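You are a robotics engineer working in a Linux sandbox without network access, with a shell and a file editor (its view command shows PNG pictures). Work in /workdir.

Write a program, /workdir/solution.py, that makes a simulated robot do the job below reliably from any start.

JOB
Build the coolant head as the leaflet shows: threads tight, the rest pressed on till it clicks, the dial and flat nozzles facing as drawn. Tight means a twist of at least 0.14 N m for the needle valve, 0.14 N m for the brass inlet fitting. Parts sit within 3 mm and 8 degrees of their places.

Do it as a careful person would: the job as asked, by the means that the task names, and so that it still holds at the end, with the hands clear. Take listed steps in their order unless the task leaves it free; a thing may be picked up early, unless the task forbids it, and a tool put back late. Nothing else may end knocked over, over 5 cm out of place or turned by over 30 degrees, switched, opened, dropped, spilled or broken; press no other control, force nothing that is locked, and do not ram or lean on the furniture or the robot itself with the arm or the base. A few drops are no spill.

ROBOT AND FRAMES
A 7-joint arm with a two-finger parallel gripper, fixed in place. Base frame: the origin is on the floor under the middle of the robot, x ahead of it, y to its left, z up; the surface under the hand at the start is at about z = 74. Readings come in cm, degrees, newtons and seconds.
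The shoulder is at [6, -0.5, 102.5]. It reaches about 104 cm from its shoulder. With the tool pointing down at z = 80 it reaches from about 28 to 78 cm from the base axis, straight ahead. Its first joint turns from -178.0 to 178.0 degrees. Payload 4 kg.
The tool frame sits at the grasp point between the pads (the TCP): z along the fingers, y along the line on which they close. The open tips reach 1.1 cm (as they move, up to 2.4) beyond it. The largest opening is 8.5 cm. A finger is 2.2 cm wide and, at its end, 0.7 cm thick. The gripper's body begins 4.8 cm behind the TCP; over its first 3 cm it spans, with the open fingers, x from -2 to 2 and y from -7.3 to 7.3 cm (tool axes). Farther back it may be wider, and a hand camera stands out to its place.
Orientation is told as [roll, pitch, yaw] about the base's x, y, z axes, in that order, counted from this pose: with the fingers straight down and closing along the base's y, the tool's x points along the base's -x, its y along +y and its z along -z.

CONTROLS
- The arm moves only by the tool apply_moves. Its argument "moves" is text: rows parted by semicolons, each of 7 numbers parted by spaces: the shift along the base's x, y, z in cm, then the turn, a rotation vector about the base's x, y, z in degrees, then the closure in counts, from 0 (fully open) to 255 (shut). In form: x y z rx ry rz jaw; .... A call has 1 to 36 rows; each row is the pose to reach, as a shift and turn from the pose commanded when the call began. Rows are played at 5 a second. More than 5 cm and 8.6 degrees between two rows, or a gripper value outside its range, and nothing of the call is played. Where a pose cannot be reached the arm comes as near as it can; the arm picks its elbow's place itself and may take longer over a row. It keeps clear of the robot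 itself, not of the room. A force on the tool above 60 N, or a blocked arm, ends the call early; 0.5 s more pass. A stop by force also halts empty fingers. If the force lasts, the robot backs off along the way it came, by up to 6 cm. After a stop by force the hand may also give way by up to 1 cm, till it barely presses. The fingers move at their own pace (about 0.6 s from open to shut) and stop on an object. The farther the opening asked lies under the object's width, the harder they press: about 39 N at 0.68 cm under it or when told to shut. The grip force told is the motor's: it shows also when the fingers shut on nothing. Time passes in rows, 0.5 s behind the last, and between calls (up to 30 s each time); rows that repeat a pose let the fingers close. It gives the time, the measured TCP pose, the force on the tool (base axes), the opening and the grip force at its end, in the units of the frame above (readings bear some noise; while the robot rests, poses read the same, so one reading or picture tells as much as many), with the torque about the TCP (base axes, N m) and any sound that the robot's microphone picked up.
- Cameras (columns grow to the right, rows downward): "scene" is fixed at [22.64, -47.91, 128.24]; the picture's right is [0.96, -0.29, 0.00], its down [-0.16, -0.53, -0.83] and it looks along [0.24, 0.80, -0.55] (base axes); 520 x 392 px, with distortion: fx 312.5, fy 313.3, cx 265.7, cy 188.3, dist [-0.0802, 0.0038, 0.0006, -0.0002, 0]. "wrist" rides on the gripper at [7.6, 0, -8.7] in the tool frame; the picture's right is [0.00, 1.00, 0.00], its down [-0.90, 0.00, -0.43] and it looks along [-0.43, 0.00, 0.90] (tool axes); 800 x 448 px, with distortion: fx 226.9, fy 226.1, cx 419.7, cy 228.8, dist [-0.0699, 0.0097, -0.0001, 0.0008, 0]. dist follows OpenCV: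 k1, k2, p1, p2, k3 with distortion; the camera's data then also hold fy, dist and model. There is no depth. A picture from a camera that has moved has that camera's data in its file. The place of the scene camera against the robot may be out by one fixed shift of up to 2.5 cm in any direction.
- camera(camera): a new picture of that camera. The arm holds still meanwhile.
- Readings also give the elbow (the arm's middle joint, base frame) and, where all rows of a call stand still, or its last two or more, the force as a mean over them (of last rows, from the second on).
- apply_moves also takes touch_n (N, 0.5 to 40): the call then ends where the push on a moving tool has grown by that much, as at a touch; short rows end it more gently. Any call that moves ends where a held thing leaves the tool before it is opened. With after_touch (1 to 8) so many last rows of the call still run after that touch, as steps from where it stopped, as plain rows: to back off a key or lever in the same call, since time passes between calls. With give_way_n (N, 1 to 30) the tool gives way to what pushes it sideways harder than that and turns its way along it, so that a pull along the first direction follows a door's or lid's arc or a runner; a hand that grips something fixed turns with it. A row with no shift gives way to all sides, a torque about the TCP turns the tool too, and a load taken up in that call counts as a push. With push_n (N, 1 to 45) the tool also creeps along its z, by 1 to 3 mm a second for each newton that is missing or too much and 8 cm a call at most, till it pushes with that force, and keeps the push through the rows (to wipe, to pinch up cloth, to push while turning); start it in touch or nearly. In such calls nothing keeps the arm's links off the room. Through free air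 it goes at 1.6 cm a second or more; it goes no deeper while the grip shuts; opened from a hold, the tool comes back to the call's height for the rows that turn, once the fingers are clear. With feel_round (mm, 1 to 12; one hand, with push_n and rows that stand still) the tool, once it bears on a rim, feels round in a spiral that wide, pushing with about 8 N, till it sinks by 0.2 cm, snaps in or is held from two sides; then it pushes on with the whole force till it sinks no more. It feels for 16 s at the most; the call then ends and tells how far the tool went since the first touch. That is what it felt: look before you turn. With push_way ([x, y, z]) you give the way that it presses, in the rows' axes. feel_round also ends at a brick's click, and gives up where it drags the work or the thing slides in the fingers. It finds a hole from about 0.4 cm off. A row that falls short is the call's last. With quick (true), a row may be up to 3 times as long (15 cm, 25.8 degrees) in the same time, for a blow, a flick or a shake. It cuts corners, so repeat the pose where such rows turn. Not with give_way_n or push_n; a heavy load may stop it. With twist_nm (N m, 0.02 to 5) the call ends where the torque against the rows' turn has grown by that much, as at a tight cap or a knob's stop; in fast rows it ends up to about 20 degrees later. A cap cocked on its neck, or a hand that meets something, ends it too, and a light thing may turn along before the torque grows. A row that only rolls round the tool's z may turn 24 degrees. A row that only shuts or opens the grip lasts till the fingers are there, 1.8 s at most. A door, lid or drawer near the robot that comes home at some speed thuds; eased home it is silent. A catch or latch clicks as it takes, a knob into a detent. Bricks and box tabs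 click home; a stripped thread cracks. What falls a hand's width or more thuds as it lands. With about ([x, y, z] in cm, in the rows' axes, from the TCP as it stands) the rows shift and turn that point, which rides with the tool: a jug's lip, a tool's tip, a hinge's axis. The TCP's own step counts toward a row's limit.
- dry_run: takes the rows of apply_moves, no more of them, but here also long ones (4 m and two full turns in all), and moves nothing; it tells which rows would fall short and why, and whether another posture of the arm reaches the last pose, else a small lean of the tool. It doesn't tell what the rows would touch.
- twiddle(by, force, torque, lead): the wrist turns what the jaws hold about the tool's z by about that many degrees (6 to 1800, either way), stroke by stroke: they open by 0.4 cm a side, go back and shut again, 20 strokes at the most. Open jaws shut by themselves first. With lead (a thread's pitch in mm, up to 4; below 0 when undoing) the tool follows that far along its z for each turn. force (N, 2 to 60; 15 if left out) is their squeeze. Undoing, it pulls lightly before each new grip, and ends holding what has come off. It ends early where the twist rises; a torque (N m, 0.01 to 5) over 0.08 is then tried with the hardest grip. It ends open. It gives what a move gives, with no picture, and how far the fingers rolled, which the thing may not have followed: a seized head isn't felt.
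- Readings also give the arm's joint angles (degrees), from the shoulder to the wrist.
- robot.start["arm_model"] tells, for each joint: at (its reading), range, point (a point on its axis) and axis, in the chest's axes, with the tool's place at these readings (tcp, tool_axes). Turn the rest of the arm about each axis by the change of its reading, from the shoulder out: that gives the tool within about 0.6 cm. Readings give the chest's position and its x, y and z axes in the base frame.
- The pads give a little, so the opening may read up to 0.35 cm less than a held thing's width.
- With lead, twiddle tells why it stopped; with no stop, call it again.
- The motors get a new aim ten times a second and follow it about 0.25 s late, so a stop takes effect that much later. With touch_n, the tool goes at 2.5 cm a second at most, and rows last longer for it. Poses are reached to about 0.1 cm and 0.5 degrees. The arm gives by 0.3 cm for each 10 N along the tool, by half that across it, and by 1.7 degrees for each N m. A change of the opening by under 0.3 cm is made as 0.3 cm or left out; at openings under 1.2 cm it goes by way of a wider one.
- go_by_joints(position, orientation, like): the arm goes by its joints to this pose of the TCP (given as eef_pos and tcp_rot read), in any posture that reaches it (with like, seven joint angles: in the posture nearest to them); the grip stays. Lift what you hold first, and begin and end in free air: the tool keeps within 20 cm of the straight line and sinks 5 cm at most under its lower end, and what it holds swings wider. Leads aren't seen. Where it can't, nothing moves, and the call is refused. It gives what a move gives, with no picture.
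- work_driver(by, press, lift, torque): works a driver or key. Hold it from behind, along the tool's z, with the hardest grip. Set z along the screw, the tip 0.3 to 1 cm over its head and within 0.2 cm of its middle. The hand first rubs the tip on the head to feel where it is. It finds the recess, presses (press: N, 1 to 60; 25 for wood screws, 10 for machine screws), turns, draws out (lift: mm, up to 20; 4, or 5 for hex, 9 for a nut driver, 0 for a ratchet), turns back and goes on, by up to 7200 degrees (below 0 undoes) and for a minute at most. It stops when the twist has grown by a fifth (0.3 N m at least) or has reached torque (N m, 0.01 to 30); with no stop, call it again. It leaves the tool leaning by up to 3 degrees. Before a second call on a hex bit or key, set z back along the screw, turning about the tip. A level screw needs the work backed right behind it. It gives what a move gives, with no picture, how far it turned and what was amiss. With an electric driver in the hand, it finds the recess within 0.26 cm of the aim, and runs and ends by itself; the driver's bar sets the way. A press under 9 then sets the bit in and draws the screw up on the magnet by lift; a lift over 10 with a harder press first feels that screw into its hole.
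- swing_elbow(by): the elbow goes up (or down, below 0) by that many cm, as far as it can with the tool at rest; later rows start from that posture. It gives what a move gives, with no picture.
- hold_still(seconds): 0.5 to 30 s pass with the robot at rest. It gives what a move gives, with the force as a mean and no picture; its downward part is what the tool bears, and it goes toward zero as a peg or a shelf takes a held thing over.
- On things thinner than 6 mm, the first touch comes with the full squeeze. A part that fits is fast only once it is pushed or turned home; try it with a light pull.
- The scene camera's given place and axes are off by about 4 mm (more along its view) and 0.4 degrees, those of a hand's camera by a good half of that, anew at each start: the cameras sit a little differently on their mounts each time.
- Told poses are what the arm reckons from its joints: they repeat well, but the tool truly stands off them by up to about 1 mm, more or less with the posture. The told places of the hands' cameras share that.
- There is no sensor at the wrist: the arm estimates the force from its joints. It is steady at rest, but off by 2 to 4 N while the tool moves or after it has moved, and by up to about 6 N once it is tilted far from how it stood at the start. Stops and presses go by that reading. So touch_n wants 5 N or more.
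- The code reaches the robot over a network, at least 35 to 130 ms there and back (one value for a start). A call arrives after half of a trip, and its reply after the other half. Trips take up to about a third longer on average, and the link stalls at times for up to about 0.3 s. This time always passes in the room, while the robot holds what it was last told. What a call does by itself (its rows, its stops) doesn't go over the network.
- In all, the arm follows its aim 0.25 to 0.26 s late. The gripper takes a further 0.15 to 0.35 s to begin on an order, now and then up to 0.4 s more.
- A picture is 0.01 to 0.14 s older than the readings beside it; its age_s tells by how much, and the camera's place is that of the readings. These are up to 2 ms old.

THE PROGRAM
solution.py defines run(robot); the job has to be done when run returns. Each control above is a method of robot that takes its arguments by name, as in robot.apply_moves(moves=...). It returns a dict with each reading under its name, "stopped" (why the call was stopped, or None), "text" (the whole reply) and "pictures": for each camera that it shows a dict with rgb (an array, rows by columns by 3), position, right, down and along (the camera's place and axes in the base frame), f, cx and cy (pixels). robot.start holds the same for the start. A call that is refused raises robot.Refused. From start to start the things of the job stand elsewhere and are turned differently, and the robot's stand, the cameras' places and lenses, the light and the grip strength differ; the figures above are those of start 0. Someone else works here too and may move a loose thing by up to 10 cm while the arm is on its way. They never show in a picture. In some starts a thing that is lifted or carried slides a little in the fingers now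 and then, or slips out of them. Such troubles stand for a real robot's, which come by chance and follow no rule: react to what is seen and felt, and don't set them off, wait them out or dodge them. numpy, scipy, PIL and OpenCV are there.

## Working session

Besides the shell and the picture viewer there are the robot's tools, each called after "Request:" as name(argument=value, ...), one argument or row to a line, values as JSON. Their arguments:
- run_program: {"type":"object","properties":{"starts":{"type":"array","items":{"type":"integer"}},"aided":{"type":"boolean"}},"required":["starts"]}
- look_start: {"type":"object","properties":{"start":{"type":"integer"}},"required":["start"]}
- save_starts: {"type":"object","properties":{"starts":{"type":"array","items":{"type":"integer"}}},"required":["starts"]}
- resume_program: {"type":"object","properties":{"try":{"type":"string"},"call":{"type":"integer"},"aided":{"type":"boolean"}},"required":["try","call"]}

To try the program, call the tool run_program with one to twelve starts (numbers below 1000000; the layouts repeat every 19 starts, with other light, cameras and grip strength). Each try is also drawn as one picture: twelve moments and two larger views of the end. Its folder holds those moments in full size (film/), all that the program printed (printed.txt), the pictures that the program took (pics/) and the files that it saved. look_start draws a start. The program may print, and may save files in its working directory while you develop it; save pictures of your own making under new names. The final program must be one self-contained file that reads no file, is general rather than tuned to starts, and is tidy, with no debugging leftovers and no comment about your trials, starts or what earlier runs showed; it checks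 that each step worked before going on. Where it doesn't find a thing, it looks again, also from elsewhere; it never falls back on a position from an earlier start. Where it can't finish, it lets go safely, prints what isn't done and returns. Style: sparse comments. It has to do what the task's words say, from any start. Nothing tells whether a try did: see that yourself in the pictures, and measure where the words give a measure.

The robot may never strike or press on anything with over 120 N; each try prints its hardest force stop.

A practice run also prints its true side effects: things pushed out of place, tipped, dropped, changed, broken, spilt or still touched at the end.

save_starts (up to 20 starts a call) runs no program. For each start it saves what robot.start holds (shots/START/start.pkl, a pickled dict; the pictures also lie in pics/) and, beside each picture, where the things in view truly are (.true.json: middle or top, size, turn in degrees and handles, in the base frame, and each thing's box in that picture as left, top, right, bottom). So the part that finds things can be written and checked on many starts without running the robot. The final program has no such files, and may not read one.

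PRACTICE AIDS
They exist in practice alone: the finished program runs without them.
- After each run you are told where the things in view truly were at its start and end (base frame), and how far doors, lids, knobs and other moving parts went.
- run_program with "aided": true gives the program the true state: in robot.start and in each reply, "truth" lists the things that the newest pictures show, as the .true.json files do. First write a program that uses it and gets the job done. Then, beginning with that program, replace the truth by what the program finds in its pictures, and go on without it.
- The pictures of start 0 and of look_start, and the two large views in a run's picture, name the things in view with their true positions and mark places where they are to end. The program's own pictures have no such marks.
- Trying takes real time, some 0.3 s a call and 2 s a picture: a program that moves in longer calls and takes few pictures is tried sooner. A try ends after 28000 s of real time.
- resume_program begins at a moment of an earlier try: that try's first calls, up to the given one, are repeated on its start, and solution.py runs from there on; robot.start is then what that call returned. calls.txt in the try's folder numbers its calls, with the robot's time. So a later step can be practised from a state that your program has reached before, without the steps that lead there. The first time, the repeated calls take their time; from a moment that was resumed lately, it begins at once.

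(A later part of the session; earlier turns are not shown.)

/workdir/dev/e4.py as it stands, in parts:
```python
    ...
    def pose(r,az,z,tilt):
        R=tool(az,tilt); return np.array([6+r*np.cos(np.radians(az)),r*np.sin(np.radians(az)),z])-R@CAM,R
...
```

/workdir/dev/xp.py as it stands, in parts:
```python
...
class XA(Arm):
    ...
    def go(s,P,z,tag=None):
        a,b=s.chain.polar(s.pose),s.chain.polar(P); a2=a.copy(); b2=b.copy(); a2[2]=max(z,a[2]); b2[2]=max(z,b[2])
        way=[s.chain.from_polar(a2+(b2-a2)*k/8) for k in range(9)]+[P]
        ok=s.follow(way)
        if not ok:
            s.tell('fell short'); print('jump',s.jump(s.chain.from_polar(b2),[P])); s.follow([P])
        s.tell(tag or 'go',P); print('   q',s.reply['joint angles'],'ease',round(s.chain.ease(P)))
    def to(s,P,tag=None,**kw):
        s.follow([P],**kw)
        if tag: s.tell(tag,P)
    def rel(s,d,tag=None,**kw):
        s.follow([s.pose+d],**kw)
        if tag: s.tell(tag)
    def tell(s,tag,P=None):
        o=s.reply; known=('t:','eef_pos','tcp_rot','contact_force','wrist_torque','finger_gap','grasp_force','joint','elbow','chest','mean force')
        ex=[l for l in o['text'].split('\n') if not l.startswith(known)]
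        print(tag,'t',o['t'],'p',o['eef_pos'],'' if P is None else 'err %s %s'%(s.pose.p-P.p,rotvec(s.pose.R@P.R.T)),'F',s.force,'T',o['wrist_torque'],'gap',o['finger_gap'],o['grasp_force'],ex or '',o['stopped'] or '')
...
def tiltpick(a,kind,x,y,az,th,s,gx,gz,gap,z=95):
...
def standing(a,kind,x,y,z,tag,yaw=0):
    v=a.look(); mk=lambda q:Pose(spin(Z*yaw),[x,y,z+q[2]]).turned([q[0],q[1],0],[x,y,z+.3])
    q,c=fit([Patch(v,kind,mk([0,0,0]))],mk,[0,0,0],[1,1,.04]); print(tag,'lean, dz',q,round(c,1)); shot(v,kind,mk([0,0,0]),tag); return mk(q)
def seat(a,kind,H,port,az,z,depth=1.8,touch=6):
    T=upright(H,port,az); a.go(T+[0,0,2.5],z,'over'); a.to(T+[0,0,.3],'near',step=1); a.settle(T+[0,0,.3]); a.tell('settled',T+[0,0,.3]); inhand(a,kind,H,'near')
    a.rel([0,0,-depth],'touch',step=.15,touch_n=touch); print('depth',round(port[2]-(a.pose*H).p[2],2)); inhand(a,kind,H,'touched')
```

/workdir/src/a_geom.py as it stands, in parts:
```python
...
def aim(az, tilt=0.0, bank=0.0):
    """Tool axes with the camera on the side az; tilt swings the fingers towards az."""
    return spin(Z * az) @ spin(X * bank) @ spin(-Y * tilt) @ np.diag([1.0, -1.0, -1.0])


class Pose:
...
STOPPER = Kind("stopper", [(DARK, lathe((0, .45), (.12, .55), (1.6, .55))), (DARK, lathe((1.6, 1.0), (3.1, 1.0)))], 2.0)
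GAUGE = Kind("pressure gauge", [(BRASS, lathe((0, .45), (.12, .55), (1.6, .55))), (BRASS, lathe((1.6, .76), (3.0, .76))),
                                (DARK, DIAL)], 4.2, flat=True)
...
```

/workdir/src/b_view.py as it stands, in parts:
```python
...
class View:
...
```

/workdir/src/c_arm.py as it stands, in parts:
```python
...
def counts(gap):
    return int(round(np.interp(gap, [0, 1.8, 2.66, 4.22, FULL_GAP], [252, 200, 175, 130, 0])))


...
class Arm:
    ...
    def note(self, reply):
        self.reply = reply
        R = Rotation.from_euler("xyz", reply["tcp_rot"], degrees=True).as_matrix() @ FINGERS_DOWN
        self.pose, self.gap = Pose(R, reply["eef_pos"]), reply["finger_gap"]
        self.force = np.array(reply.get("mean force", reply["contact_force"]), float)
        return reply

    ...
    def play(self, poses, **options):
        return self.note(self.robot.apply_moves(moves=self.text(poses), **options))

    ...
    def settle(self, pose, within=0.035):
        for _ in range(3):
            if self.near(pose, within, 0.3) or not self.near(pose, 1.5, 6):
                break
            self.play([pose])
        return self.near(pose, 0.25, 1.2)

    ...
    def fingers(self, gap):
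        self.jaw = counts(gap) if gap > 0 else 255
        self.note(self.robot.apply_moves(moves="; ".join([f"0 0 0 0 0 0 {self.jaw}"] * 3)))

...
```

```bash
cd /workdir && cat src/b_view.py src/c_arm.py
```

```text
# ---------------------------------------------------------------- pictures

def ramp(v, low, high):
    return np.clip((v - low) / (high - low), 0, 1)


def chroma(rgb):
    im = cv2.GaussianBlur(rgb.astype(np.float32), (0, 0), 0.6) + 6
    return np.log(im[..., 0] / im[..., 1]), np.log(im[..., 1] / im[..., 2]), im.mean(-1)


class Eye:
    """What has been learnt about the hand camera: its seat on the mount and the bench's colour in it."""

    def __init__(self):
        self.shift, self.turn, self.bench = np.zeros(3), np.zeros(3), None

    def learn_bench(self, pictures):
        found = []
        for picture in pictures:
            u, v, grey = chroma(picture["rgb"])
            wood = (u > .09) & (u < .36) & (v > .1) & (v < .4) & (grey > 50)
            found.append(np.c_[u[wood], v[wood], grey[wood]])
        self.bench = np.median(np.vstack(found), 0)


class View:
    def __init__(self, picture, eye, tool, gap):
        self.rgb, self.eye, self.tool, self.gap = np.asarray(picture["rgb"]), eye, tool, gap
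        self.told = Pose(np.array([picture[k] for k in ("right", "down", "along")]).T, picture["position"])
        self.told.R = Rotation.from_matrix(self.told.R).as_matrix()
        self.focal = np.array([picture["f"], picture.get("fy", picture["f"])])
        self.centre = np.array([picture["cx"], picture["cy"]])
        self.dist = np.array(picture.get("dist", np.zeros(5)), float)
        self.size = np.array(self.rgb.shape[1::-1])
        self._maps = self._hand = None
        self.reseat()

    def reseat(self):
        self.cam = self.told * Pose(spin(self.eye.turn), self.eye.shift)

    def project(self, points, cam=None):
        cam = cam or self.cam
        q = (np.asarray(points, float) - cam.p) @ cam.R
        xy = q[..., :2] / np.maximum(q[..., 2:], 1e-3)
        xy *= np.minimum(1, 4 / np.maximum(np.linalg.norm(xy, axis=-1, keepdims=True), 1e-9))
        x, y = xy[..., 0], xy[..., 1]
        k1, k2, p1, p2, k3 = self.dist
        r = x * x + y * y
        g = 1 + r * (k1 + r * (k2 + r * k3))
        bent = np.stack([x * g + 2 * p1 * x * y + p2 * (r + 2 * x * x), y * g + p1 * (r + 2 * y * y) + 2 * p2 * x * y], -1)
        return bent * self.focal + self.centre

    def rays(self, uv):
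        K = np.array([[self.focal[0], 0, self.centre[0]], [0, self.focal[1], self.centre[1]], [0, 0, 1]])
        xy = cv2.undistortPointsIter(np.asarray(uv, float).reshape(-1, 1, 2), K, self.dist, None, None, (3, 40, 1e-8))
        d = np.c_[xy[:, 0], np.ones(len(xy))] @ self.cam.R.T
        return d / np.linalg.norm(d, axis=1, keepdims=True)

    def on_plane(self, uv, z):
        d = self.rays(uv)
        return self.cam.p + d * (z - self.cam.p[2]) / np.minimum(d[:, 2:], -1e-3)

    def sample(self, image, points, outside=0.0):
        uv = self.project(points)
        return ndimage.map_coordinates(image, [uv[..., 1], uv[..., 0]], order=1, cval=outside)

    def scale(self, point):
        """Pixels per cm at a point."""
        return self.focal[0] / np.linalg.norm(point - self.cam.p)

    def cover(self, solids, grow=0):
        """Mask of the pixels that convex solids cover."""
        mask = np.zeros(self.rgb.shape[:2], np.uint8)
        for solid in solids:
            mesh = (solid[:, None] + (solid[None] - solid[:, None]) * np.array([0, .25, .5])[:, None, None, None]).reshape(-1, 3) \
                if len(solid) <= 16 else solid
            mesh = mesh[(mesh - self.cam.p) @ self.cam.R[:, 2] > 0.5]
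            if len(mesh) > 2:
                cv2.fillConvexPoly(mask, cv2.convexHull(np.round(self.project(mesh) * 8).astype(np.int32)), 1, 8, 3)
        return (cv2.dilate(mask, np.ones((2 * grow + 1,) * 2, np.uint8)) if grow else mask) > 0

    @property
    def hand(self):
        if self._hand is None:
            self._hand = self.cover([self.tool(v) for v in hand_pieces(self.gap)[:12]], 4)
        return self._hand

    def shows(self, points, rim=6):
        uv = np.round(self.project(np.atleast_2d(points))).astype(int)
        inside = ((uv >= rim) & (uv < self.size - rim)).all(-1)
        uv = np.clip(uv, 0, self.size - 1)
        return inside & ~self.hand[uv[..., 1], uv[..., 0]]

    @property
    def maps(self):
        """How much each pixel looks like each of the kit's colours, and last like the bench."""
        if self._maps is None:
            u, v, grey = chroma(self.rgb)
            u, v, grey = u - self.eye.bench[0], v - self.eye.bench[1], grey / self.eye.bench[2]
            reddish = ramp(.27 * u - v, -.06, .06)
            yellowish = ramp(.32 * v + .12 - u, -.06, .06)
            neutral = ramp(-(u + v), .1, .26) * ramp(v, -.5, -.36) * ramp(-u, 0, .06)
            self._maps = np.stack([
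                ramp(u, .15, .65) * reddish,
                ramp(v, .08, .36) * yellowish,
                ramp(u, .1, .42) * (1 - reddish) * (1 - yellowish),
                ramp(-v, .28, .6),
                ramp(-grey, -.62, -.36) * ramp(-(u + v), .02, .2) * ramp(v, -.5, -.36) * ramp(-u, -.1, 0),
                neutral * ramp(grey, .5, .75),
                ramp(-np.hypot(u, v), -.15, -.08) * ramp(grey, .3, .42)], -1).astype(np.float32)
        return self._maps


class Patch:
    """A window of a view in which a drawn part is compared with the picture."""

    def __init__(self, view, kind, pose, pad=0.8, hidden=None, held=False):
        self.view, self.kind = view, kind
        uv = view.project(pose(kind.points))
        scale = view.scale(pose(kind.middle))
        self.low = np.clip(np.floor(uv.min(0) - pad * scale - 2), 0, view.size - 2).astype(int)
        high = np.clip(np.ceil(uv.max(0) + pad * scale + 2), self.low + 2, view.size).astype(int)
        self.step = 2 if scale > 14 else 3
        self.shape = tuple(high - self.low)
        window = np.s_[self.low[1]:high[1], self.low[0]:high[0]]
        self.seen = view.maps[window][..., kind.colours]
        self.weight = np.ones(self.seen.shape, np.float32)
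        self.weight[view.hand[window]] = [float(held and c not in (DARK, PALE)) for c in kind.colours]
        if hidden is not None:
            self.weight[hidden[window]] = 0
        if PALE in kind.colours:
            self.weight[..., kind.colours.index(PALE)] *= 0.5
        if kind is GAUGE:
            self.seen[..., 1] = np.maximum(self.seen[..., 1], view.maps[window][..., PALE])
        self.weight /= scale ** 0.5

    def draw(self, pose):
        kind, k = self.kind, self.step
        world = pose(kind.points)
        uv = np.round(((self.view.project(world) - self.low + .5) * k - .5) * 16).astype(np.int32)
        far = np.linalg.norm(world - self.view.cam.p, axis=1)
        ends = np.cumsum([0] + [len(v) for _, v in kind.pieces])
        canvas = np.zeros((self.shape[1] * k, self.shape[0] * k, 3), np.uint8)
        for i in np.argsort([-far[a:b].mean() for a, b in zip(ends, ends[1:])]):
            paint = [255 * (c == kind.colours.index(kind.pieces[i][0])) for c in range(3)]
            cv2.fillConvexPoly(canvas, cv2.convexHull(uv[ends[i]:ends[i + 1]]), paint, cv2.LINE_AA, 4)
        small = cv2.resize(canvas.astype(np.float32), self.shape, interpolation=cv2.INTER_AREA)
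        return small[..., :len(kind.colours)] / 255

    def misfit(self, pose, blur=0.0):
        drawn = cv2.GaussianBlur(self.draw(pose), (0, 0), 0.7).reshape(self.seen.shape)
        error = (drawn - self.seen) * self.weight
        return (cv2.GaussianBlur(error, (0, 0), blur) if blur else error).ravel()

    def overlap(self, pose):
        """Shares of the drawn part that are visible and, of that, that the picture bears out."""
        drawn = self.draw(pose)
        visible = drawn * (self.weight > 0)
        return visible.sum() / max(drawn.sum(), 1), np.minimum(visible, self.seen).sum() / max(visible.sum(), 1)


def fit(patches, make, start, steps, slack=None, blurs=(2.0, 0.0), rounds=8):
    """Gauss-Newton on the parameters of make(); slack is the spread allowed about the start."""
    x, steps = np.array(start, float), np.array(steps, float)
    stiff = np.zeros(len(x)) if slack is None else 0.06 / np.array(slack, float)

    def residual(x, blur):
        poses = make(x)
        poses = poses if isinstance(poses, list) else [poses] * len(patches)
        return np.concatenate([p.misfit(pose, blur) for p, pose in zip(patches, poses)] + [(x - start) * stiff])

    for blur in blurs:
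        r = residual(x, blur)
        for _ in range(rounds):
            J = np.array([residual(x + d, blur) - residual(x - d, blur) for d in np.diag(steps)], float).T / 2
            move = np.clip(-np.linalg.solve(J.T @ J + 1e-6 * np.eye(len(x)), J.T @ r), -15, 15)
            tries = [(x + move * steps * f, residual(x + move * steps * f, blur)) for f in (1.6, 1.0, 0.4)]
            new, r_new = min(tries, key=lambda t: t[1] @ t[1])
            if r_new @ r_new >= r @ r:
                break
            x, r = new, r_new
            if np.abs(move).max() < 0.1:
                break
    return x, float(r @ r)


# ---------------------------------------------------------------- the arm

class Trouble(Exception):
    """A step did not work out."""


def counts(gap):
    return int(round(np.interp(gap, [0, 1.8, 2.66, 4.22, FULL_GAP], [252, 200, 175, 130, 0])))


class Chain:
    """Kinematics from the robot's own description of its joints."""

    def __init__(self, start, tool):
        model = start["arm_model"]
        chest = Pose(np.array(start["chest axes"]).T, start["chest position"])
        self.home, self.limits, self.tool = np.radians(model["at"]), np.radians(model["range"]), tool
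        self.points = chest(model["point"])
        self.axes = np.array([unit(chest.R @ a) for a in model["axis"]])
        self.shoulder = np.r_[self.points[0, :2], self.points[1, 2]]
        joints = [self.shoulder, self.points[3], self.points[5], tool.p]
        self.upper, self.fore, self.palm = np.linalg.norm(np.diff(joints, axis=0), axis=1)

    def forward(self, q):
        R, t, points, axes = np.tile(np.eye(3), (len(q), 1, 1)), np.zeros((len(q), 3)), [], []
        for j in range(7):
            points.append(R @ self.points[j] + t)
            axes.append(R @ self.axes[j])
            R = R @ Rotation.from_rotvec(np.outer(q[:, j] - self.home[j], self.axes[j])).as_matrix()
            t = points[-1] - R @ self.points[j]
        return R @ self.tool.p + t, R @ self.tool.R, np.stack(points, 1), np.stack(axes, 1)

    def solve(self, pose, q):
        for _ in range(40):
            p, R, points, axes = self.forward(q)
            error = np.c_[(pose.p - p) / 30, Rotation.from_matrix(pose.R @ R.transpose(0, 2, 1)).as_rotvec()]
            Jt = np.concatenate([np.cross(axes, p[:, None] - points) / 30, axes], 2)
            dq = (Jt @ np.linalg.solve(Jt.transpose(0, 2, 1) @ Jt + 1e-3 * np.eye(6), error[..., None]))[..., 0]
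            dq *= np.minimum(1, 0.5 / (np.abs(dq).max(1, keepdims=True) + 1e-9))
            q = np.clip(q + dq, self.limits[:, 0] + .08, self.limits[:, 1] - .08)
        return q[np.linalg.norm(error, axis=1) < 0.005]

    def posture(self, poses):
        """Joint angles for the first pose, well inside their ranges, from which the others follow."""
        spread = np.random.default_rng(0).uniform(-1, 1, (150, 7)) * np.radians([40, 20, 50, 30, 160, 60, 170])
        q = np.radians([azimuth(poses[-1].p - self.shoulder), 35, 0, 85, 0, 60, 0]) + spread
        for pose in poses[::-1]:
            q = self.solve(pose, q)
            if not len(q):
                return None
        used = (q - self.limits.mean(1)) / (np.ptp(self.limits, axis=1) / 2)
        return np.degrees(q[np.argmin((used ** 6).sum(1) + .3 * q[:, 2] ** 2 + .1 * q[:, 4] ** 2 + .3 * (q[:, 5] < .3))])

    def elbows(self, pose):
        """Where the elbow may be, and the wrist; no elbows if the wrist is out of reach."""
        wrist = pose.p - self.palm * pose.R[:, 2]
        span = np.linalg.norm(wrist - self.shoulder)
        if not 20 < span < self.upper + self.fore - 0.4:
            return np.zeros((0, 3)), wrist
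        n = (wrist - self.shoulder) / span
        along = (self.upper ** 2 - self.fore ** 2 + span ** 2) / (2 * span)
        up = unit(Z - n * n[2])
        swing = np.radians([[0], [-25], [25], [-50], [50]])
        side = np.array([up[1] * n[2] - up[2] * n[1], up[2] * n[0] - up[0] * n[2], up[0] * n[1] - up[1] * n[0]])
        return self.shoulder + along * n + np.sqrt(self.upper ** 2 - along ** 2) * (np.cos(swing) * up + np.sin(swing) * side), wrist

    def ease(self, pose):
        """Roughly how many degrees the tightest joint has left at a pose."""
        elbows, wrist = self.elbows(pose)
        if not len(elbows):
            return -99.0
        fore = (wrist - elbows) / self.fore
        bend = np.degrees(np.arccos(np.clip(fore[0] @ (elbows[0] - self.shoulder) / self.upper, -1, 1)))
        flex = np.degrees(np.arccos(np.clip(fore @ pose.R[:, 2], -1, 1)))
        limits = np.degrees(self.limits[:, 1])
        return float(min(limits[5] - flex.min(), limits[3] - bend - 3, (bend - 12) * 1.2,
                         (limits[6] - 8 - abs(self.polar(pose)[5])) / 1.5))

    def polar(self, pose):
        """Distance and bearing from the shoulder, height, the tool's lean (two) and its twist."""
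        out = pose.p - self.shoulder
        bearing = azimuth(out)
        R = spin(-Z * bearing) @ pose.R
        lean = np.array([R[1, 2], -R[0, 2], 0.0])
        lean *= np.degrees(np.arccos(np.clip(-R[2, 2], -1, 1))) / max(np.linalg.norm(lean), 1e-9)
        return np.array([np.hypot(*out[:2]), bearing, pose.p[2], lean[0], lean[1], azimuth(spin(-lean) @ R[:, 0])])

    def from_polar(self, c):
        p = self.shoulder * [1, 1, 0] + c[0] * heading(c[1]) + c[2] * Z
        return Pose(spin(Z * c[1]) @ spin([c[3], c[4], 0]) @ aim(c[5]), p)


def between(a, b, step, turn):
    """Poses along the straight way from a to b, without a."""
    vec = rotvec(b.R @ a.R.T)
    n = int(max(1, np.ceil(np.linalg.norm(b.p - a.p) / step), np.ceil(np.linalg.norm(vec) / turn)))
    return [Pose(spin(vec * k / n) @ a.R, a.p + (b.p - a.p) * k / n) for k in range(1, n + 1)]


class Arm:
    def __init__(self, robot):
        self.robot, self.eye = robot, Eye()
        self.note(robot.start)
        self.jaw = counts(self.gap)
        self.chain = Chain(robot.start, self.pose)

    def note(self, reply):
        self.reply = reply
        R = Rotation.from_euler("xyz", reply["tcp_rot"], degrees=True).as_matrix() @ FINGERS_DOWN
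        self.pose, self.gap = Pose(R, reply["eef_pos"]), reply["finger_gap"]
        self.force = np.array(reply.get("mean force", reply["contact_force"]), float)
        return reply

    def heard(self, word):
        return word in self.reply["text"].lower()

    def text(self, poses):
        rows = [np.r_[pose.p - self.pose.p, rotvec(pose.R @ self.pose.R.T)] for pose in poses]
        return "; ".join(" ".join(f"{v:.3f}" for v in row) + f" {self.jaw}" for row in rows)

    def play(self, poses, **options):
        return self.note(self.robot.apply_moves(moves=self.text(poses), **options))

    def near(self, pose, shift=0.5, turn=2.5):
        return np.linalg.norm(pose.p - self.pose.p) < shift and np.linalg.norm(rotvec(pose.R @ self.pose.R.T)) < turn

    def follow(self, way, step=3.5, turn=6.0, **options):
        """Moves through the poses; False if the arm stopped or fell short."""
        rows = [row for a, b in zip([self.pose] + way, way) for row in between(a, b, step, turn)]
        while rows:
            n = 1
            while n < min(36, len(rows)) and np.linalg.norm(rotvec(rows[n].R @ self.pose.R.T)) < 130:
                n += 1
            if self.play(rows[:n], **options)["stopped"] or not self.near(rows[n - 1], 0.9, 2.5):
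                return False
            rows = rows[n:]
        return True

    def settle(self, pose, within=0.035):
        for _ in range(3):
            if self.near(pose, within, 0.3) or not self.near(pose, 1.5, 6):
                break
            self.play([pose])
        return self.near(pose, 0.25, 1.2)

    def can(self, way):
        return not self.robot.dry_run(moves=self.text(way)).get("would fall short")

    def jump(self, pose, then=()):
        like = self.chain.posture([pose, *then])
        if like is None:
            return False
        angles = Rotation.from_matrix(pose.R @ FINGERS_DOWN).as_euler("xyz", degrees=True)
        try:
            self.note(self.robot.go_by_joints(position=pose.p.tolist(), orientation=angles.tolist(), like=like.tolist()))
        except self.robot.Refused:
            return False
        return self.near(pose)

    def fingers(self, gap):
        self.jaw = counts(gap) if gap > 0 else 255
        self.note(self.robot.apply_moves(moves="; ".join([f"0 0 0 0 0 0 {self.jaw}"] * 3)))

    def look(self):
        reply = self.note(self.robot.camera(camera="wrist"))
        return View(reply["pictures"]["wrist"], self.eye, self.pose, self.gap)
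```

```bash
cd /workdir && cat dev/xp.py dev/e5.py dev/mk.sh dev/last.sh dev/lib.py
```

```text
np.set_printoptions(precision=2,suppress=True,linewidth=170)
class XA(Arm):
    def __init__(s,robot):
        super().__init__(robot)
        s.eye.shift=np.array([-.024,-.125,-.472]); s.eye.turn=-np.array([-.067,.189,-.188]); s.eye.bench=np.array([.2,.22,112.]); s.eye.learn_bench([robot.start['pictures']['wrist']])
    def go(s,P,z,tag=None):
        a,b=s.chain.polar(s.pose),s.chain.polar(P); a2=a.copy(); b2=b.copy(); a2[2]=max(z,a[2]); b2[2]=max(z,b[2])
        way=[s.chain.from_polar(a2+(b2-a2)*k/8) for k in range(9)]+[P]
        ok=s.follow(way)
        if not ok:
            s.tell('fell short'); print('jump',s.jump(s.chain.from_polar(b2),[P])); s.follow([P])
        s.tell(tag or 'go',P); print('   q',s.reply['joint angles'],'ease',round(s.chain.ease(P)))
    def to(s,P,tag=None,**kw):
        s.follow([P],**kw)
        if tag: s.tell(tag,P)
    def rel(s,d,tag=None,**kw):
        s.follow([s.pose+d],**kw)
        if tag: s.tell(tag)
    def tell(s,tag,P=None):
        o=s.reply; known=('t:','eef_pos','tcp_rot','contact_force','wrist_torque','finger_gap','grasp_force','joint','elbow','chest','mean force')
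        ex=[l for l in o['text'].split('\n') if not l.startswith(known)]
        print(tag,'t',o['t'],'p',o['eef_pos'],'' if P is None else 'err %s %s'%(s.pose.p-P.p,rotvec(s.pose.R@P.R.T)),'F',s.force,'T',o['wrist_torque'],'gap',o['finger_gap'],o['grasp_force'],ex or '',o['stopped'] or '')
def overlay(view,kind,pose,size=320,pad=1.5):
    uv=view.project(pose(kind.points)); c=(uv.min(0)+uv.max(0))/2; h=(uv.max(0)-uv.min(0)).max()/2+pad*view.scale(pose.p); k=size/2/h
    im=cv2.warpAffine(view.rgb,np.array([[k,0,size/2-k*c[0]],[0,k,size/2-k*c[1]]]),(size,size),flags=cv2.INTER_CUBIC)
    for _,v in kind.pieces:
        cv2.polylines(im,[cv2.convexHull(np.round(((view.project(pose(v))-c)*k+size/2)*16).astype(np.int32))],True,(0,255,0),1,cv2.LINE_AA,4)
    return im
SHOTS=[]
def shot(view,kind,pose,tag=''):
    im=overlay(view,kind,pose); cv2.putText(im,tag,(4,16),0,.55,(255,255,0),1); SHOTS.append(im)
    o=np.zeros(((len(SHOTS)+4)//5*320,1600,3),np.uint8)
    for k,i in enumerate(SHOTS): o[k//5*320:k//5*320+320,k%5*320:k%5*320+320]=i
    cv2.imwrite('shots.png',o[...,::-1])
def inhand(a,kind,H,tag):
    v=a.look(); T=a.pose; c=H(kind.middle)
    mk=lambda x:T*(H.turned([0,x[2],0],c)+[x[0],0,x[1]])
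    x,cost=fit([Patch(v,kind,T*H,held=True)],mk,[0,0,0],[.04,.04,1])
    print(tag,'in hand dx dz dtilt',x,round(cost,1)); shot(v,kind,T*H,tag); return v
def locate(a,kind,x,y,az):
    v=a.look(); mk=lambda q:lying(kind,*q,74.03)
    q,c=fit([Patch(v,kind,mk([x,y,az]))],mk,[x,y,az],[.04,.04,1]); print('located',kind.name,q,round(c,1)); shot(v,kind,mk(q),'lying'); return q,mk(q)
def tiltpick(a,kind,x,y,az,th,s,gx,gz,gap,z=95):
    def grasp(P,az):
        R=aim(az+180,th); return Pose(R,P(Z*s)-R@[gx,0,gz])
    G=grasp(lying(kind,x,y,az,74.03),az); a.jaw=counts(gap)
    a.go(G+[0,0,3.5],z,'hover')
    q,P=locate(a,kind,x,y,az); G=grasp(P,q[2])
    print('tip height',G([-1.1,0,2.4])[2]-74)
    a.to(G+[0,0,.6],step=1); a.to(G,'down',step=.5); a.settle(G); a.tell('settled',G)
    a.fingers(0); a.tell('shut'); H=a.pose.inv()*P
    inhand(a,kind,H,'shut'); a.rel([0,0,5],'lift',step=1.5)
    return H
def upright(H,p,az):
    "tool pose with the part standing at p and the hand's body towards az"
    T=H.inv(); T=Pose(spin(Z*(az-azimuth(-T.R[:,2]))),p)*T; return T
def standing(a,kind,x,y,z,tag,yaw=0):
    v=a.look(); mk=lambda q:Pose(spin(Z*yaw),[x,y,z+q[2]]).turned([q[0],q[1],0],[x,y,z+.3])
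    q,c=fit([Patch(v,kind,mk([0,0,0]))],mk,[0,0,0],[1,1,.04]); print(tag,'lean, dz',q,round(c,1)); shot(v,kind,mk([0,0,0]),tag); return mk(q)
def seat(a,kind,H,port,az,z,depth=1.8,touch=6):
    T=upright(H,port,az); a.go(T+[0,0,2.5],z,'over'); a.to(T+[0,0,.3],'near',step=1); a.settle(T+[0,0,.3]); a.tell('settled',T+[0,0,.3]); inhand(a,kind,H,'near')
    a.rel([0,0,-depth],'touch',step=.15,touch_n=touch); print('depth',round(port[2]-(a.pose*H).p[2],2)); inhand(a,kind,H,'touched')
def run(robot):
    a=XA(robot)
    H=tiltpick(a,VALVE,46.4,34.4,0,33,3.35,-.2,1.55,4.0,z=97)
    port=np.array([54.24,28.11,77.5])
    seat(a,VALVE,H,port,135,88)
    a.fingers(3.6); a.tell('open'); standing(a,VALVE,*port[:2],77.2,'released')
    a.rel(-a.pose.R[:,2]*4,step=1); standing(a,VALVE,*port[:2],77.2,'back')
    R=aim(20); a.go(Pose(R,port+[0,0,7.5]),88,'above'); P=standing(a,VALVE,*port[:2],77.2,'above')
    G=Pose(R,np.r_[port[:2],P(Z*2.3)[2]+2.4]); a.to(G,'around',step=1); a.settle(G); standing(a,VALVE,*port[:2],77.2,'around')
    for k in range(3):
        a.note(robot.twiddle(by=720,force=15,torque=0.2,lead=1.5)); a.tell('twiddle'); standing(a,VALVE,*port[:2],76.4,'turned')
cd /workdir; cat src/a_geom.py src/b_view.py src/c_arm.py dev/xp.py dev/$1.py > solution.py; python3 -m py_compile solution.py; date +%T
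cd /workdir; date +%T; d=$(ls -d runs/* | tail -1); echo $d; cat $d/printed.txt | cut -c1-${1:-400}; cp $d/shots.png tmp/v.png 2>/dev/null
import glob,json,sys,pickle,time
for f in sorted(glob.glob('/workdir/src/[a-y]_*.py')): exec(compile(open(f).read(),f,'exec'))
np.set_printoptions(precision=2,suppress=True,linewidth=170)
CT=np.array([[0,1,0],[-.9029,0,-.4299],[-.4299,0,.9029]]).T
def loadpic(path):
    p=json.load(open(path+'.json')); p['rgb']=cv2.imread(path+'.png')[...,::-1].copy(); return p
def loadview(path,eye,gap=8.5):
    p=loadpic(path)
    if eye.bench is None: eye.learn_bench([p])
    R=Rotation.from_matrix(np.array([p[k] for k in ('right','down','along')]).T@CT.T).as_matrix()
    return View(p,eye,Pose(R,np.array(p['position'])-R@LENS),gap)
def save(path,rgb): cv2.imwrite(path,np.ascontiguousarray(rgb[...,::-1]))
def mont(ims,c):
    h,w=max(i.shape[0] for i in ims),max(i.shape[1] for i in ims)
    r=(len(ims)+c-1)//c
    o=np.zeros((r*h,c*w,3),np.uint8)
    for k,i in enumerate(ims):
        o[k//c*h:k//c*h+i.shape[0],k%c*w:k%c*w+i.shape[1]]=i
    return o
def overlay(view,kind,pose,size=320,pad=1.0,rgb=None):
    uv=view.project(pose(kind.points)); c=(uv.min(0)+uv.max(0))/2; h=(uv.max(0)-uv.min(0)).max()/2+pad*view.scale(pose.p); k=size/2/h
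    M=np.array([[k,0,size/2-k*c[0]],[0,k,size/2-k*c[1]]])
    im=cv2.warpAffine(view.rgb if rgb is None else rgb,M,(size,size),flags=cv2.INTER_CUBIC)
    for _,v in kind.pieces:
        cv2.polylines(im,[cv2.convexHull(np.round(((view.project(pose(v))-c)*k+size/2)*16).astype(np.int32))],True,(0,255,0),1,cv2.LINE_AA,4)
    return im
def truth(s):
    T={}
    for c in ('scene','wrist'):
        for t in json.load(open(f'/workdir/shots/{s%19}/pics/000_{c}.true.json'))['things']: T[(t['name'],tuple(t['centre']))]=t
    return list(T.values())
```

```bash
cd /workdir && python3 - <<'E'
s=open('src/c_arm.py').read()
s=s.replace('''        reply = self.note(self.robot.camera(camera="wrist"))
        return View(reply["pictures"]["wrist"], self.eye, self.pose, self.gap)''','''        return View(self.robot.camera(camera="wrist")["pictures"]["wrist"], self.eye, self.pose, self.gap)''')
open('src/c_arm.py','w').write(s)
E
sh dev/mk.sh e5
```

```text
16:42:06
```

Request:
run_program(
  starts=[0],
)

```text
start 0: the program ran to its end; ended at 149 s after 34 calls; force stops 0; side effects: none; picture: runs/009_start0/film.png
truly, at the start (base frame, cm): needle valve middle [46.4, 34.4, 75.1], turned -153.0 degrees; needle valve middle [49.1, 22.6, 75.1], turned -143.0 degrees; needle valve middle [67.4, 28.3, 75.1], turned -86.0 degrees; needle valve middle [67.1, 20.2, 75.1], turned 118.0 degrees; brass inlet fitting middle [69.7, 36.9, 75.2], turned -151.0 degrees; black stopper middle [65.8, 13.6, 75.0], turned 24.0 degrees; pressure gauge middle [43.0, 16.0, 75.1], turned 87.0 degrees; stub coolant hose middle [53.4, -13.3, 75.0], turned -111.0 degrees; short coolant hose middle [68.3, -1.6, 79.6], turned -90.0 degrees; medium coolant hose middle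 [68.4, -16.0, 81.1], turned -90.0 degrees; long coolant hose middle [68.4, -6.4, 82.5], turned -90.0 degrees; needle nozzle middle [62.0, -25.1, 74.7], turned 77.0 degrees; round nozzle middle [45.1, 1.6, 74.9], turned -97.0 degrees; flat nozzle middle [42.3, -8.6, 74.8], turned -61.0 degrees; fan nozzle middle [68.9, -23.3, 74.8], turned -7.0 degrees; hose block middle [68.4, -6.4, 75.2], turned -90.0 degrees
truly, at the end (base frame, cm): needle valve middle [54.2, 28.1, 78.3], turned 150.0 degrees; needle valve middle [49.1, 22.6, 75.1], turned -143.0 degrees; needle valve middle [67.4, 28.3, 75.1], turned -86.0 degrees; needle valve middle [67.1, 20.2, 75.1], turned 118.0 degrees; brass inlet fitting middle [69.7, 36.9, 75.2], turned -151.0 degrees; black stopper middle [65.8, 13.6, 75.0], turned 24.0 degrees; pressure gauge middle [43.0, 16.0, 75.1], turned 87.0 degrees; stub coolant hose middle [53.4, -13.3, 75.0], turned -111.0 degrees; short coolant hose middle [68.3, -1.6, 79.6], turned -90.0 degrees; medium coolant hose middle [68.4, -16.0, 81.1], turned -90.0 degrees; long coolant hose middle [68.4, -6.4, 82.5], turned -90.0 degrees; needle nozzle middle [62.0, -25.1, 74.7], turned 77.0 degrees; round nozzle middle [45.1, 1.6, 74.9], turned -97.0 degrees; flat nozzle middle [42.3, -8.6, 74.8], turned -61.0 degrees; fan nozzle middle [68.9, -23.3, 74.8], turned -7.0 degrees; valve block middle [61.0, 49.5, 75.2], turned -90.0 degrees
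 [-0.11, 0.2, 0.16] gap 2.55 38.7  
shut in hand dx dz dtilt [-0.21  0.37  6.77] 14.0
lift t 24.9 p [48.29, 34.01, 81.9]  F [ 1.5  1.6 -0.2] T [-0.28, 0.32, 0.34] gap 2.55 38.7  
over t 29.5 p [53.27, 28.95, 84.18] err [-0.06 -0.01 -0.09] [ 0.2   0.22 -0.08] F [ 0.8 -0.2  0.4] T [0.3, 0.1, 0.14] gap 2.55 38.9  
   q [60.4, 50.6, 12.5, 85.2, 39.3, 57.9, 57.7] ease 42
near t 30.7 p [53.38, 28.95, 82.13] err [ 0.05 -0.01  0.06] [-0.17 -0.25  0.18] F [ 1.1 -1.1  0.4] T [0.57, 0.12, 0.35] gap 2.55 38.5  
settled t 33.2 p [53.38, 28.99, 81.99] err [ 0.05  0.03 -0.08] [0.08 0.2  0.25] F [ 0.7 -2.   0.6] T [0.63, -0.05, 0.33] gap 2.55 38.7  
near in hand dx dz dtilt [-0.39  0.88  9.81] 19.2
touch t 36.0 p [53.29, 28.93, 81.06]  F [ 1.1 -2.   1.2] T [0.38, 0.12, 0.27] gap 2.55 38.3 ["stopped in row 10: the force on the tool changed by as much as was asked; the commanded pose now lies on the row's line, as far along as the tool got"] stopped in row 10: the force on the tool changed by as much as was asked; the commanded pose now lies on the row's line, as far along as the tool got
depth 0.71
touched in hand dx dz dtilt [-1.17  1.81  4.64] 17.8
open t 38.0 p [53.41, 28.96, 81.03]  F [ 0.82 -2.13  1.31] T [0.39, 0.25, 0.22] gap 3.65 0.0  
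released lean, dz [ 3.38  6.65 -0.54] 20.8
back lean, dz [ 1.3   4.66 -0.5 ] 18.8
above t 45.9 p [54.25, 28.08, 84.88] err [ 0.01 -0.03 -0.12] [-0.01  0.32 -0.2 ] F [-0.2  1.6  2. ] T [-0.26, 0.09, 0.19] gap 3.65 0.1  
   q [39.5, 44.8, 17.4, 78.5, -14.4, 59.1, 0.4] ease 59
above lean, dz [ 0.27 -7.39 -0.87] 8.5
around t 47.6 p [54.23, 28.11, 81.04] err [-0.01  0.    0.01] [-0.06 -0.13 -0.1 ] F [ 0.6 -0.2  2.1] T [-0.09, 0.14, 0.38] gap 3.65 0.0  
around lean, dz [ 2.7  -9.91 -0.89] 13.7
twiddle t 97.2 p [54.13, 28.14, 80.73]  F [0.33 0.53 0.29] T [0.23, 0.13, 0.06] gap 3.8 0.1 ['fingers rolled: 720.0', 'strokes: 5'] 
turned lean, dz [-6.09 10.27 -0.53] 10.2
twiddle t 136.9 p [54.17, 28.19, 80.56]  F [1.41 0.12 1.66] T [0.16, 0.27, 0.11] gap 3.8 0.0 ['fingers rolled: 322.0', 'strokes: 4', 'stopped: the twist at the wrist rose to the torque asked for'] the twist at the wrist rose to the torque asked for
turned lean, dz [-11.52  -0.65  -0.55] 16.0
twiddle t 148.7 p [54.17, 28.2, 80.59]  F [ 0.68  0.02 -0.02] T [0.13, 0.06, 0.03] gap 3.8 0.0 ['fingers rolled: 2.0', 'strokes: 2', 'stopped: the twist at the wrist rose to the torque asked for'] the twist at the wrist rose to the torque asked for
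turned lean, dz [-10.94   0.63  -0.54] 14.3
```

```bash
sh /workdir/dev/last.sh
```

```text
16:44:36
runs/009_start0
hover t 16.4 p [48.35, 34.41, 80.42] err [0.06 0.01 0.01] [-0.  -0.   0.4] F [1.  1.  1.8] T [-0.13, 0.0, 0.46] gap 3.95 0.0  
   q [23.1, 70.9, -23.9, 41.7, 3.6, 96.9, 142.9] ease 17
located needle valve [ 46.47  34.41 -11.86] 7.4
tip height 0.29397294115138095
down t 19.0 p [48.32, 34.08, 76.82] err [ 0.    0.05 -0.09] [ 0.06 -0.12 -0.29] F [1.2 2.1 1.9] T [-0.42, -0.07, 0.45] gap 3.95 0.1  
settled t 21.5 p [48.29, 34.0, 76.85] err [-0.03 -0.03 -0.06] [0.14 0.28 0.  ] F [1.2 1.2 0.8] T [-0.24, 0.09, 0.25] gap 3.95 0.1  
shut t 23.3 p [48.22, 34.0, 76.93]  F [1.31 0.66 0.71] T [-0.11, 0.2, 0.16] gap 2.55 38.7  
shut in hand dx dz dtilt [-0.21  0.37  6.77] 14.0
lift t 24.9 p [48.29, 34.01, 81.9]  F [ 1.5  1.6 -0.2] T [-0.28, 0.32, 0.34] gap 2.55 38.7  
over t 29.5 p [53.27, 28.95, 84.18] err [-0.06 -0.01 -0.09] [ 0.2   0.22 -0.08] F [ 0.8 -0.2  0.4] T [0.3, 0.1, 0.14] gap 2.55 38.9  
   q [60.4, 50.6, 12.5, 85.2, 39.3, 57.9, 57.7] ease 42
near t 30.7 p [53.38, 28.95, 82.13] err [ 0.05 -0.01  0.06] [-0.17 -0.25  0.18] F [ 1.1 -1.1  0.4] T [0.57, 0.12, 0.35] gap 2.55 38.5  
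settled t 33.2 p [53.38, 28.99, 81.99] err [ 0.05  0.03 -0.08] [0.08 0.2  0.25] F [ 0.7 -2.   0.6] T [0.63, -0.05, 0.33] gap 2.55 38.7  
near in hand dx dz dtilt [-0.39  0.88  9.81] 19.2
touch t 36.0 p [53.29, 28.93, 81.06]  F [ 1.1 -2.   1.2] T [0.38, 0.12, 0.27] gap 2.55 38.3 ["stopped in row 10: the force on the tool changed by as much as was asked; the commanded pose now lies on the row's line, as far along as the tool got"] stopped in row 10: the force on the tool changed by as much as was asked; the commanded pose now lies on the row's line, as far along as the tool got
depth 0.71
touched in hand dx dz dtilt [-1.17  1.81  4.64] 17.8
open t 38.0 p [53.41, 28.96, 81.03]  F [ 0.82 -2.13  1.31] T [0.39, 0.25, 0.22] gap 3.65 0.0  
released lean, dz [ 3.38  6.65 -0.54] 20.8
back lean, dz [ 1.3   4.66 -0.5 ] 18.8
above t 45.9 p [54.25, 28.08, 84.88] err [ 0.01 -0.03 -0.12] [-0.01  0.32 -0.2 ] F [-0.2  1.6  2. ] T [-0.26, 0.09, 0.19] gap 3.65 0.1  
   q [39.5, 44.8, 17.4, 78.5, -14.4, 59.1, 0.4] ease 59
above lean, dz [ 0.27 -7.39 -0.87] 8.5
around t 47.6 p [54.23, 28.11, 81.04] err [-0.01  0.    0.01] [-0.06 -0.13 -0.1 ] F [ 0.6 -0.2  2.1] T [-0.09, 0.14, 0.38] gap 3.65 0.0  
around lean, dz [ 2.7  -9.91 -0.89] 13.7
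twiddle t 97.2 p [54.13, 28.14, 80.73]  F [0.33 0.53 0.29] T [0.23, 0.13, 0.06] gap 3.8 0.1 ['fingers rolled: 720.0', 'strokes: 5'] 
turned lean, dz [-6.09 10.27 -0.53] 10.2
twiddle t 136.9 p [54.17, 28.19, 80.56]  F [1.41 0.12 1.66] T [0.16, 0.27, 0.11] gap 3.8 0.0 ['fingers rolled: 322.0', 'strokes: 4', 'stopped: the twist at the wrist rose to the torque asked for'] the twist at the wrist rose to the torque asked for
turned lean, dz [-11.52  -0.65  -0.55] 16.0
twiddle t 148.7 p [54.17, 28.2, 80.59]  F [ 0.68  0.02 -0.02] T [0.13, 0.06, 0.03] gap 3.8 0.0 ['fingers rolled: 2.0', 'strokes: 2', 'stopped: the twist at the wrist rose to the torque asked for'] the twist at the wrist rose to the torque asked for
turned lean, dz [-10.94   0.63  -0.54] 14.3
```

View /workdir/tmp/v.png

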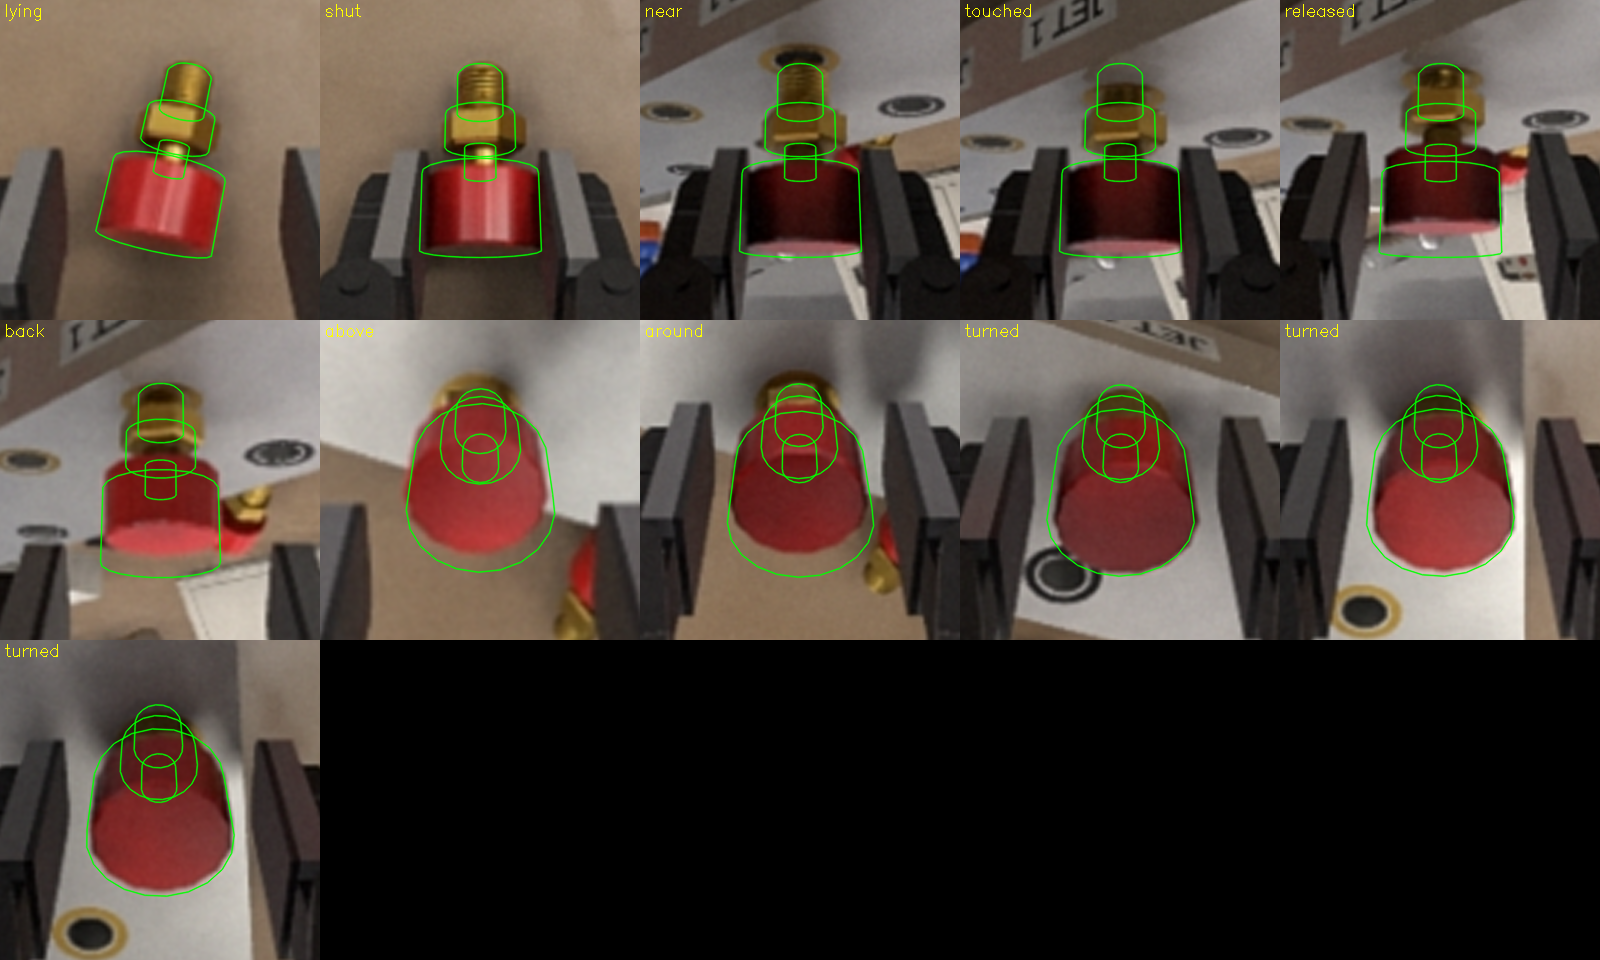

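View /workdir/runs/009_start0/film.png

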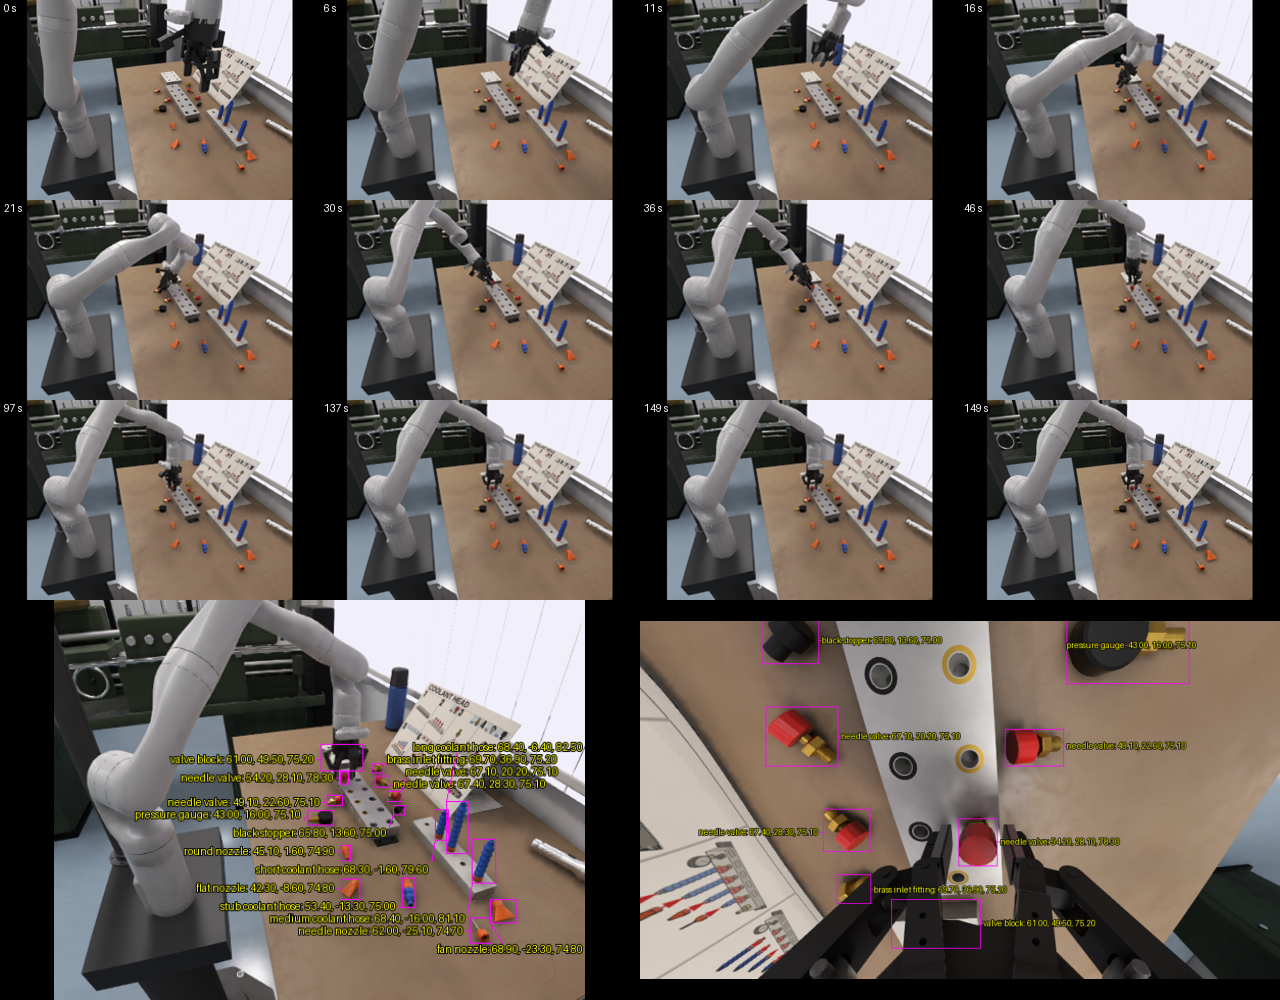

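```bash
cd /workdir && cat >> dev/xp.py <<'E'
def pressdown(a,tag,n=8,step=.15):
    for k in range(n):
        a.play([a.pose+[0,0,-step]]*3); a.tell(tag)
        if a.force[2]>38: break
E
cat > dev/e6.py <<'E'
def run(robot):
    a=XA(robot)
    H=tiltpick(a,STOPPER,65.8,13.6,-150,45,2.35,-.2,1.55,3.6,z=97)
    port=np.array([54.24,6.51,77.5])
    seat(a,STOPPER,H,port,-140,88,depth=2.4)
    a.fingers(3.2); a.tell('open'); standing(a,STOPPER,*port[:2],76.4,'released')
    a.rel(-a.pose.R[:,2]*4,step=1)
    a.jaw=255; R=aim(20); a.go(Pose(R,port+[0,0,7.5]),88,'above'); P=standing(a,STOPPER,*port[:2],76.4,'above')
    a.rel([0,0,-4],'touch',step=.3,touch_n=5)
    pressdown(a,'press',14,.2)
    a.rel([0,0,3],'up',step=1); standing(a,STOPPER,*port[:2],75.9,'pressed')
    H=tiltpick(a,GAUGE,43.08,16.06,-4,45,5.0,-.2,1.4,6,z=92)
    port=np.array([58.83,6.51,77.5])
    seat(a,GAUGE,H,port,-150,92,depth=2.4)
    a.fingers(5.6); a.tell('open'); standing(a,GAUGE,*port[:2],76.4,'released',-60)
    a.rel(-a.pose.R[:,2]*5,step=1)
    a.jaw=counts(4.5); R=aim(-60); a.go(Pose(R,port+[0,0,11]),90,'above'); P=standing(a,GAUGE,*port[:2],76.4,'above',-60)
    G=Pose(R,port+[0,0,5.2]); a.to(G,'around',step=1); a.settle(G); a.fingers(0); a.tell('grip')
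    a.to(Pose(aim(90),G.p),'turned',turn=8); standing(a,GAUGE,*port[:2],76.4,'turned',90)
    pressdown(a,'press',14,.2)
    a.fingers(4); a.rel([0,0,4],'up',step=1); standing(a,GAUGE,*port[:2],75.9,'pressed',90)
E
sh dev/mk.sh e6
```

```text
16:45:28
```

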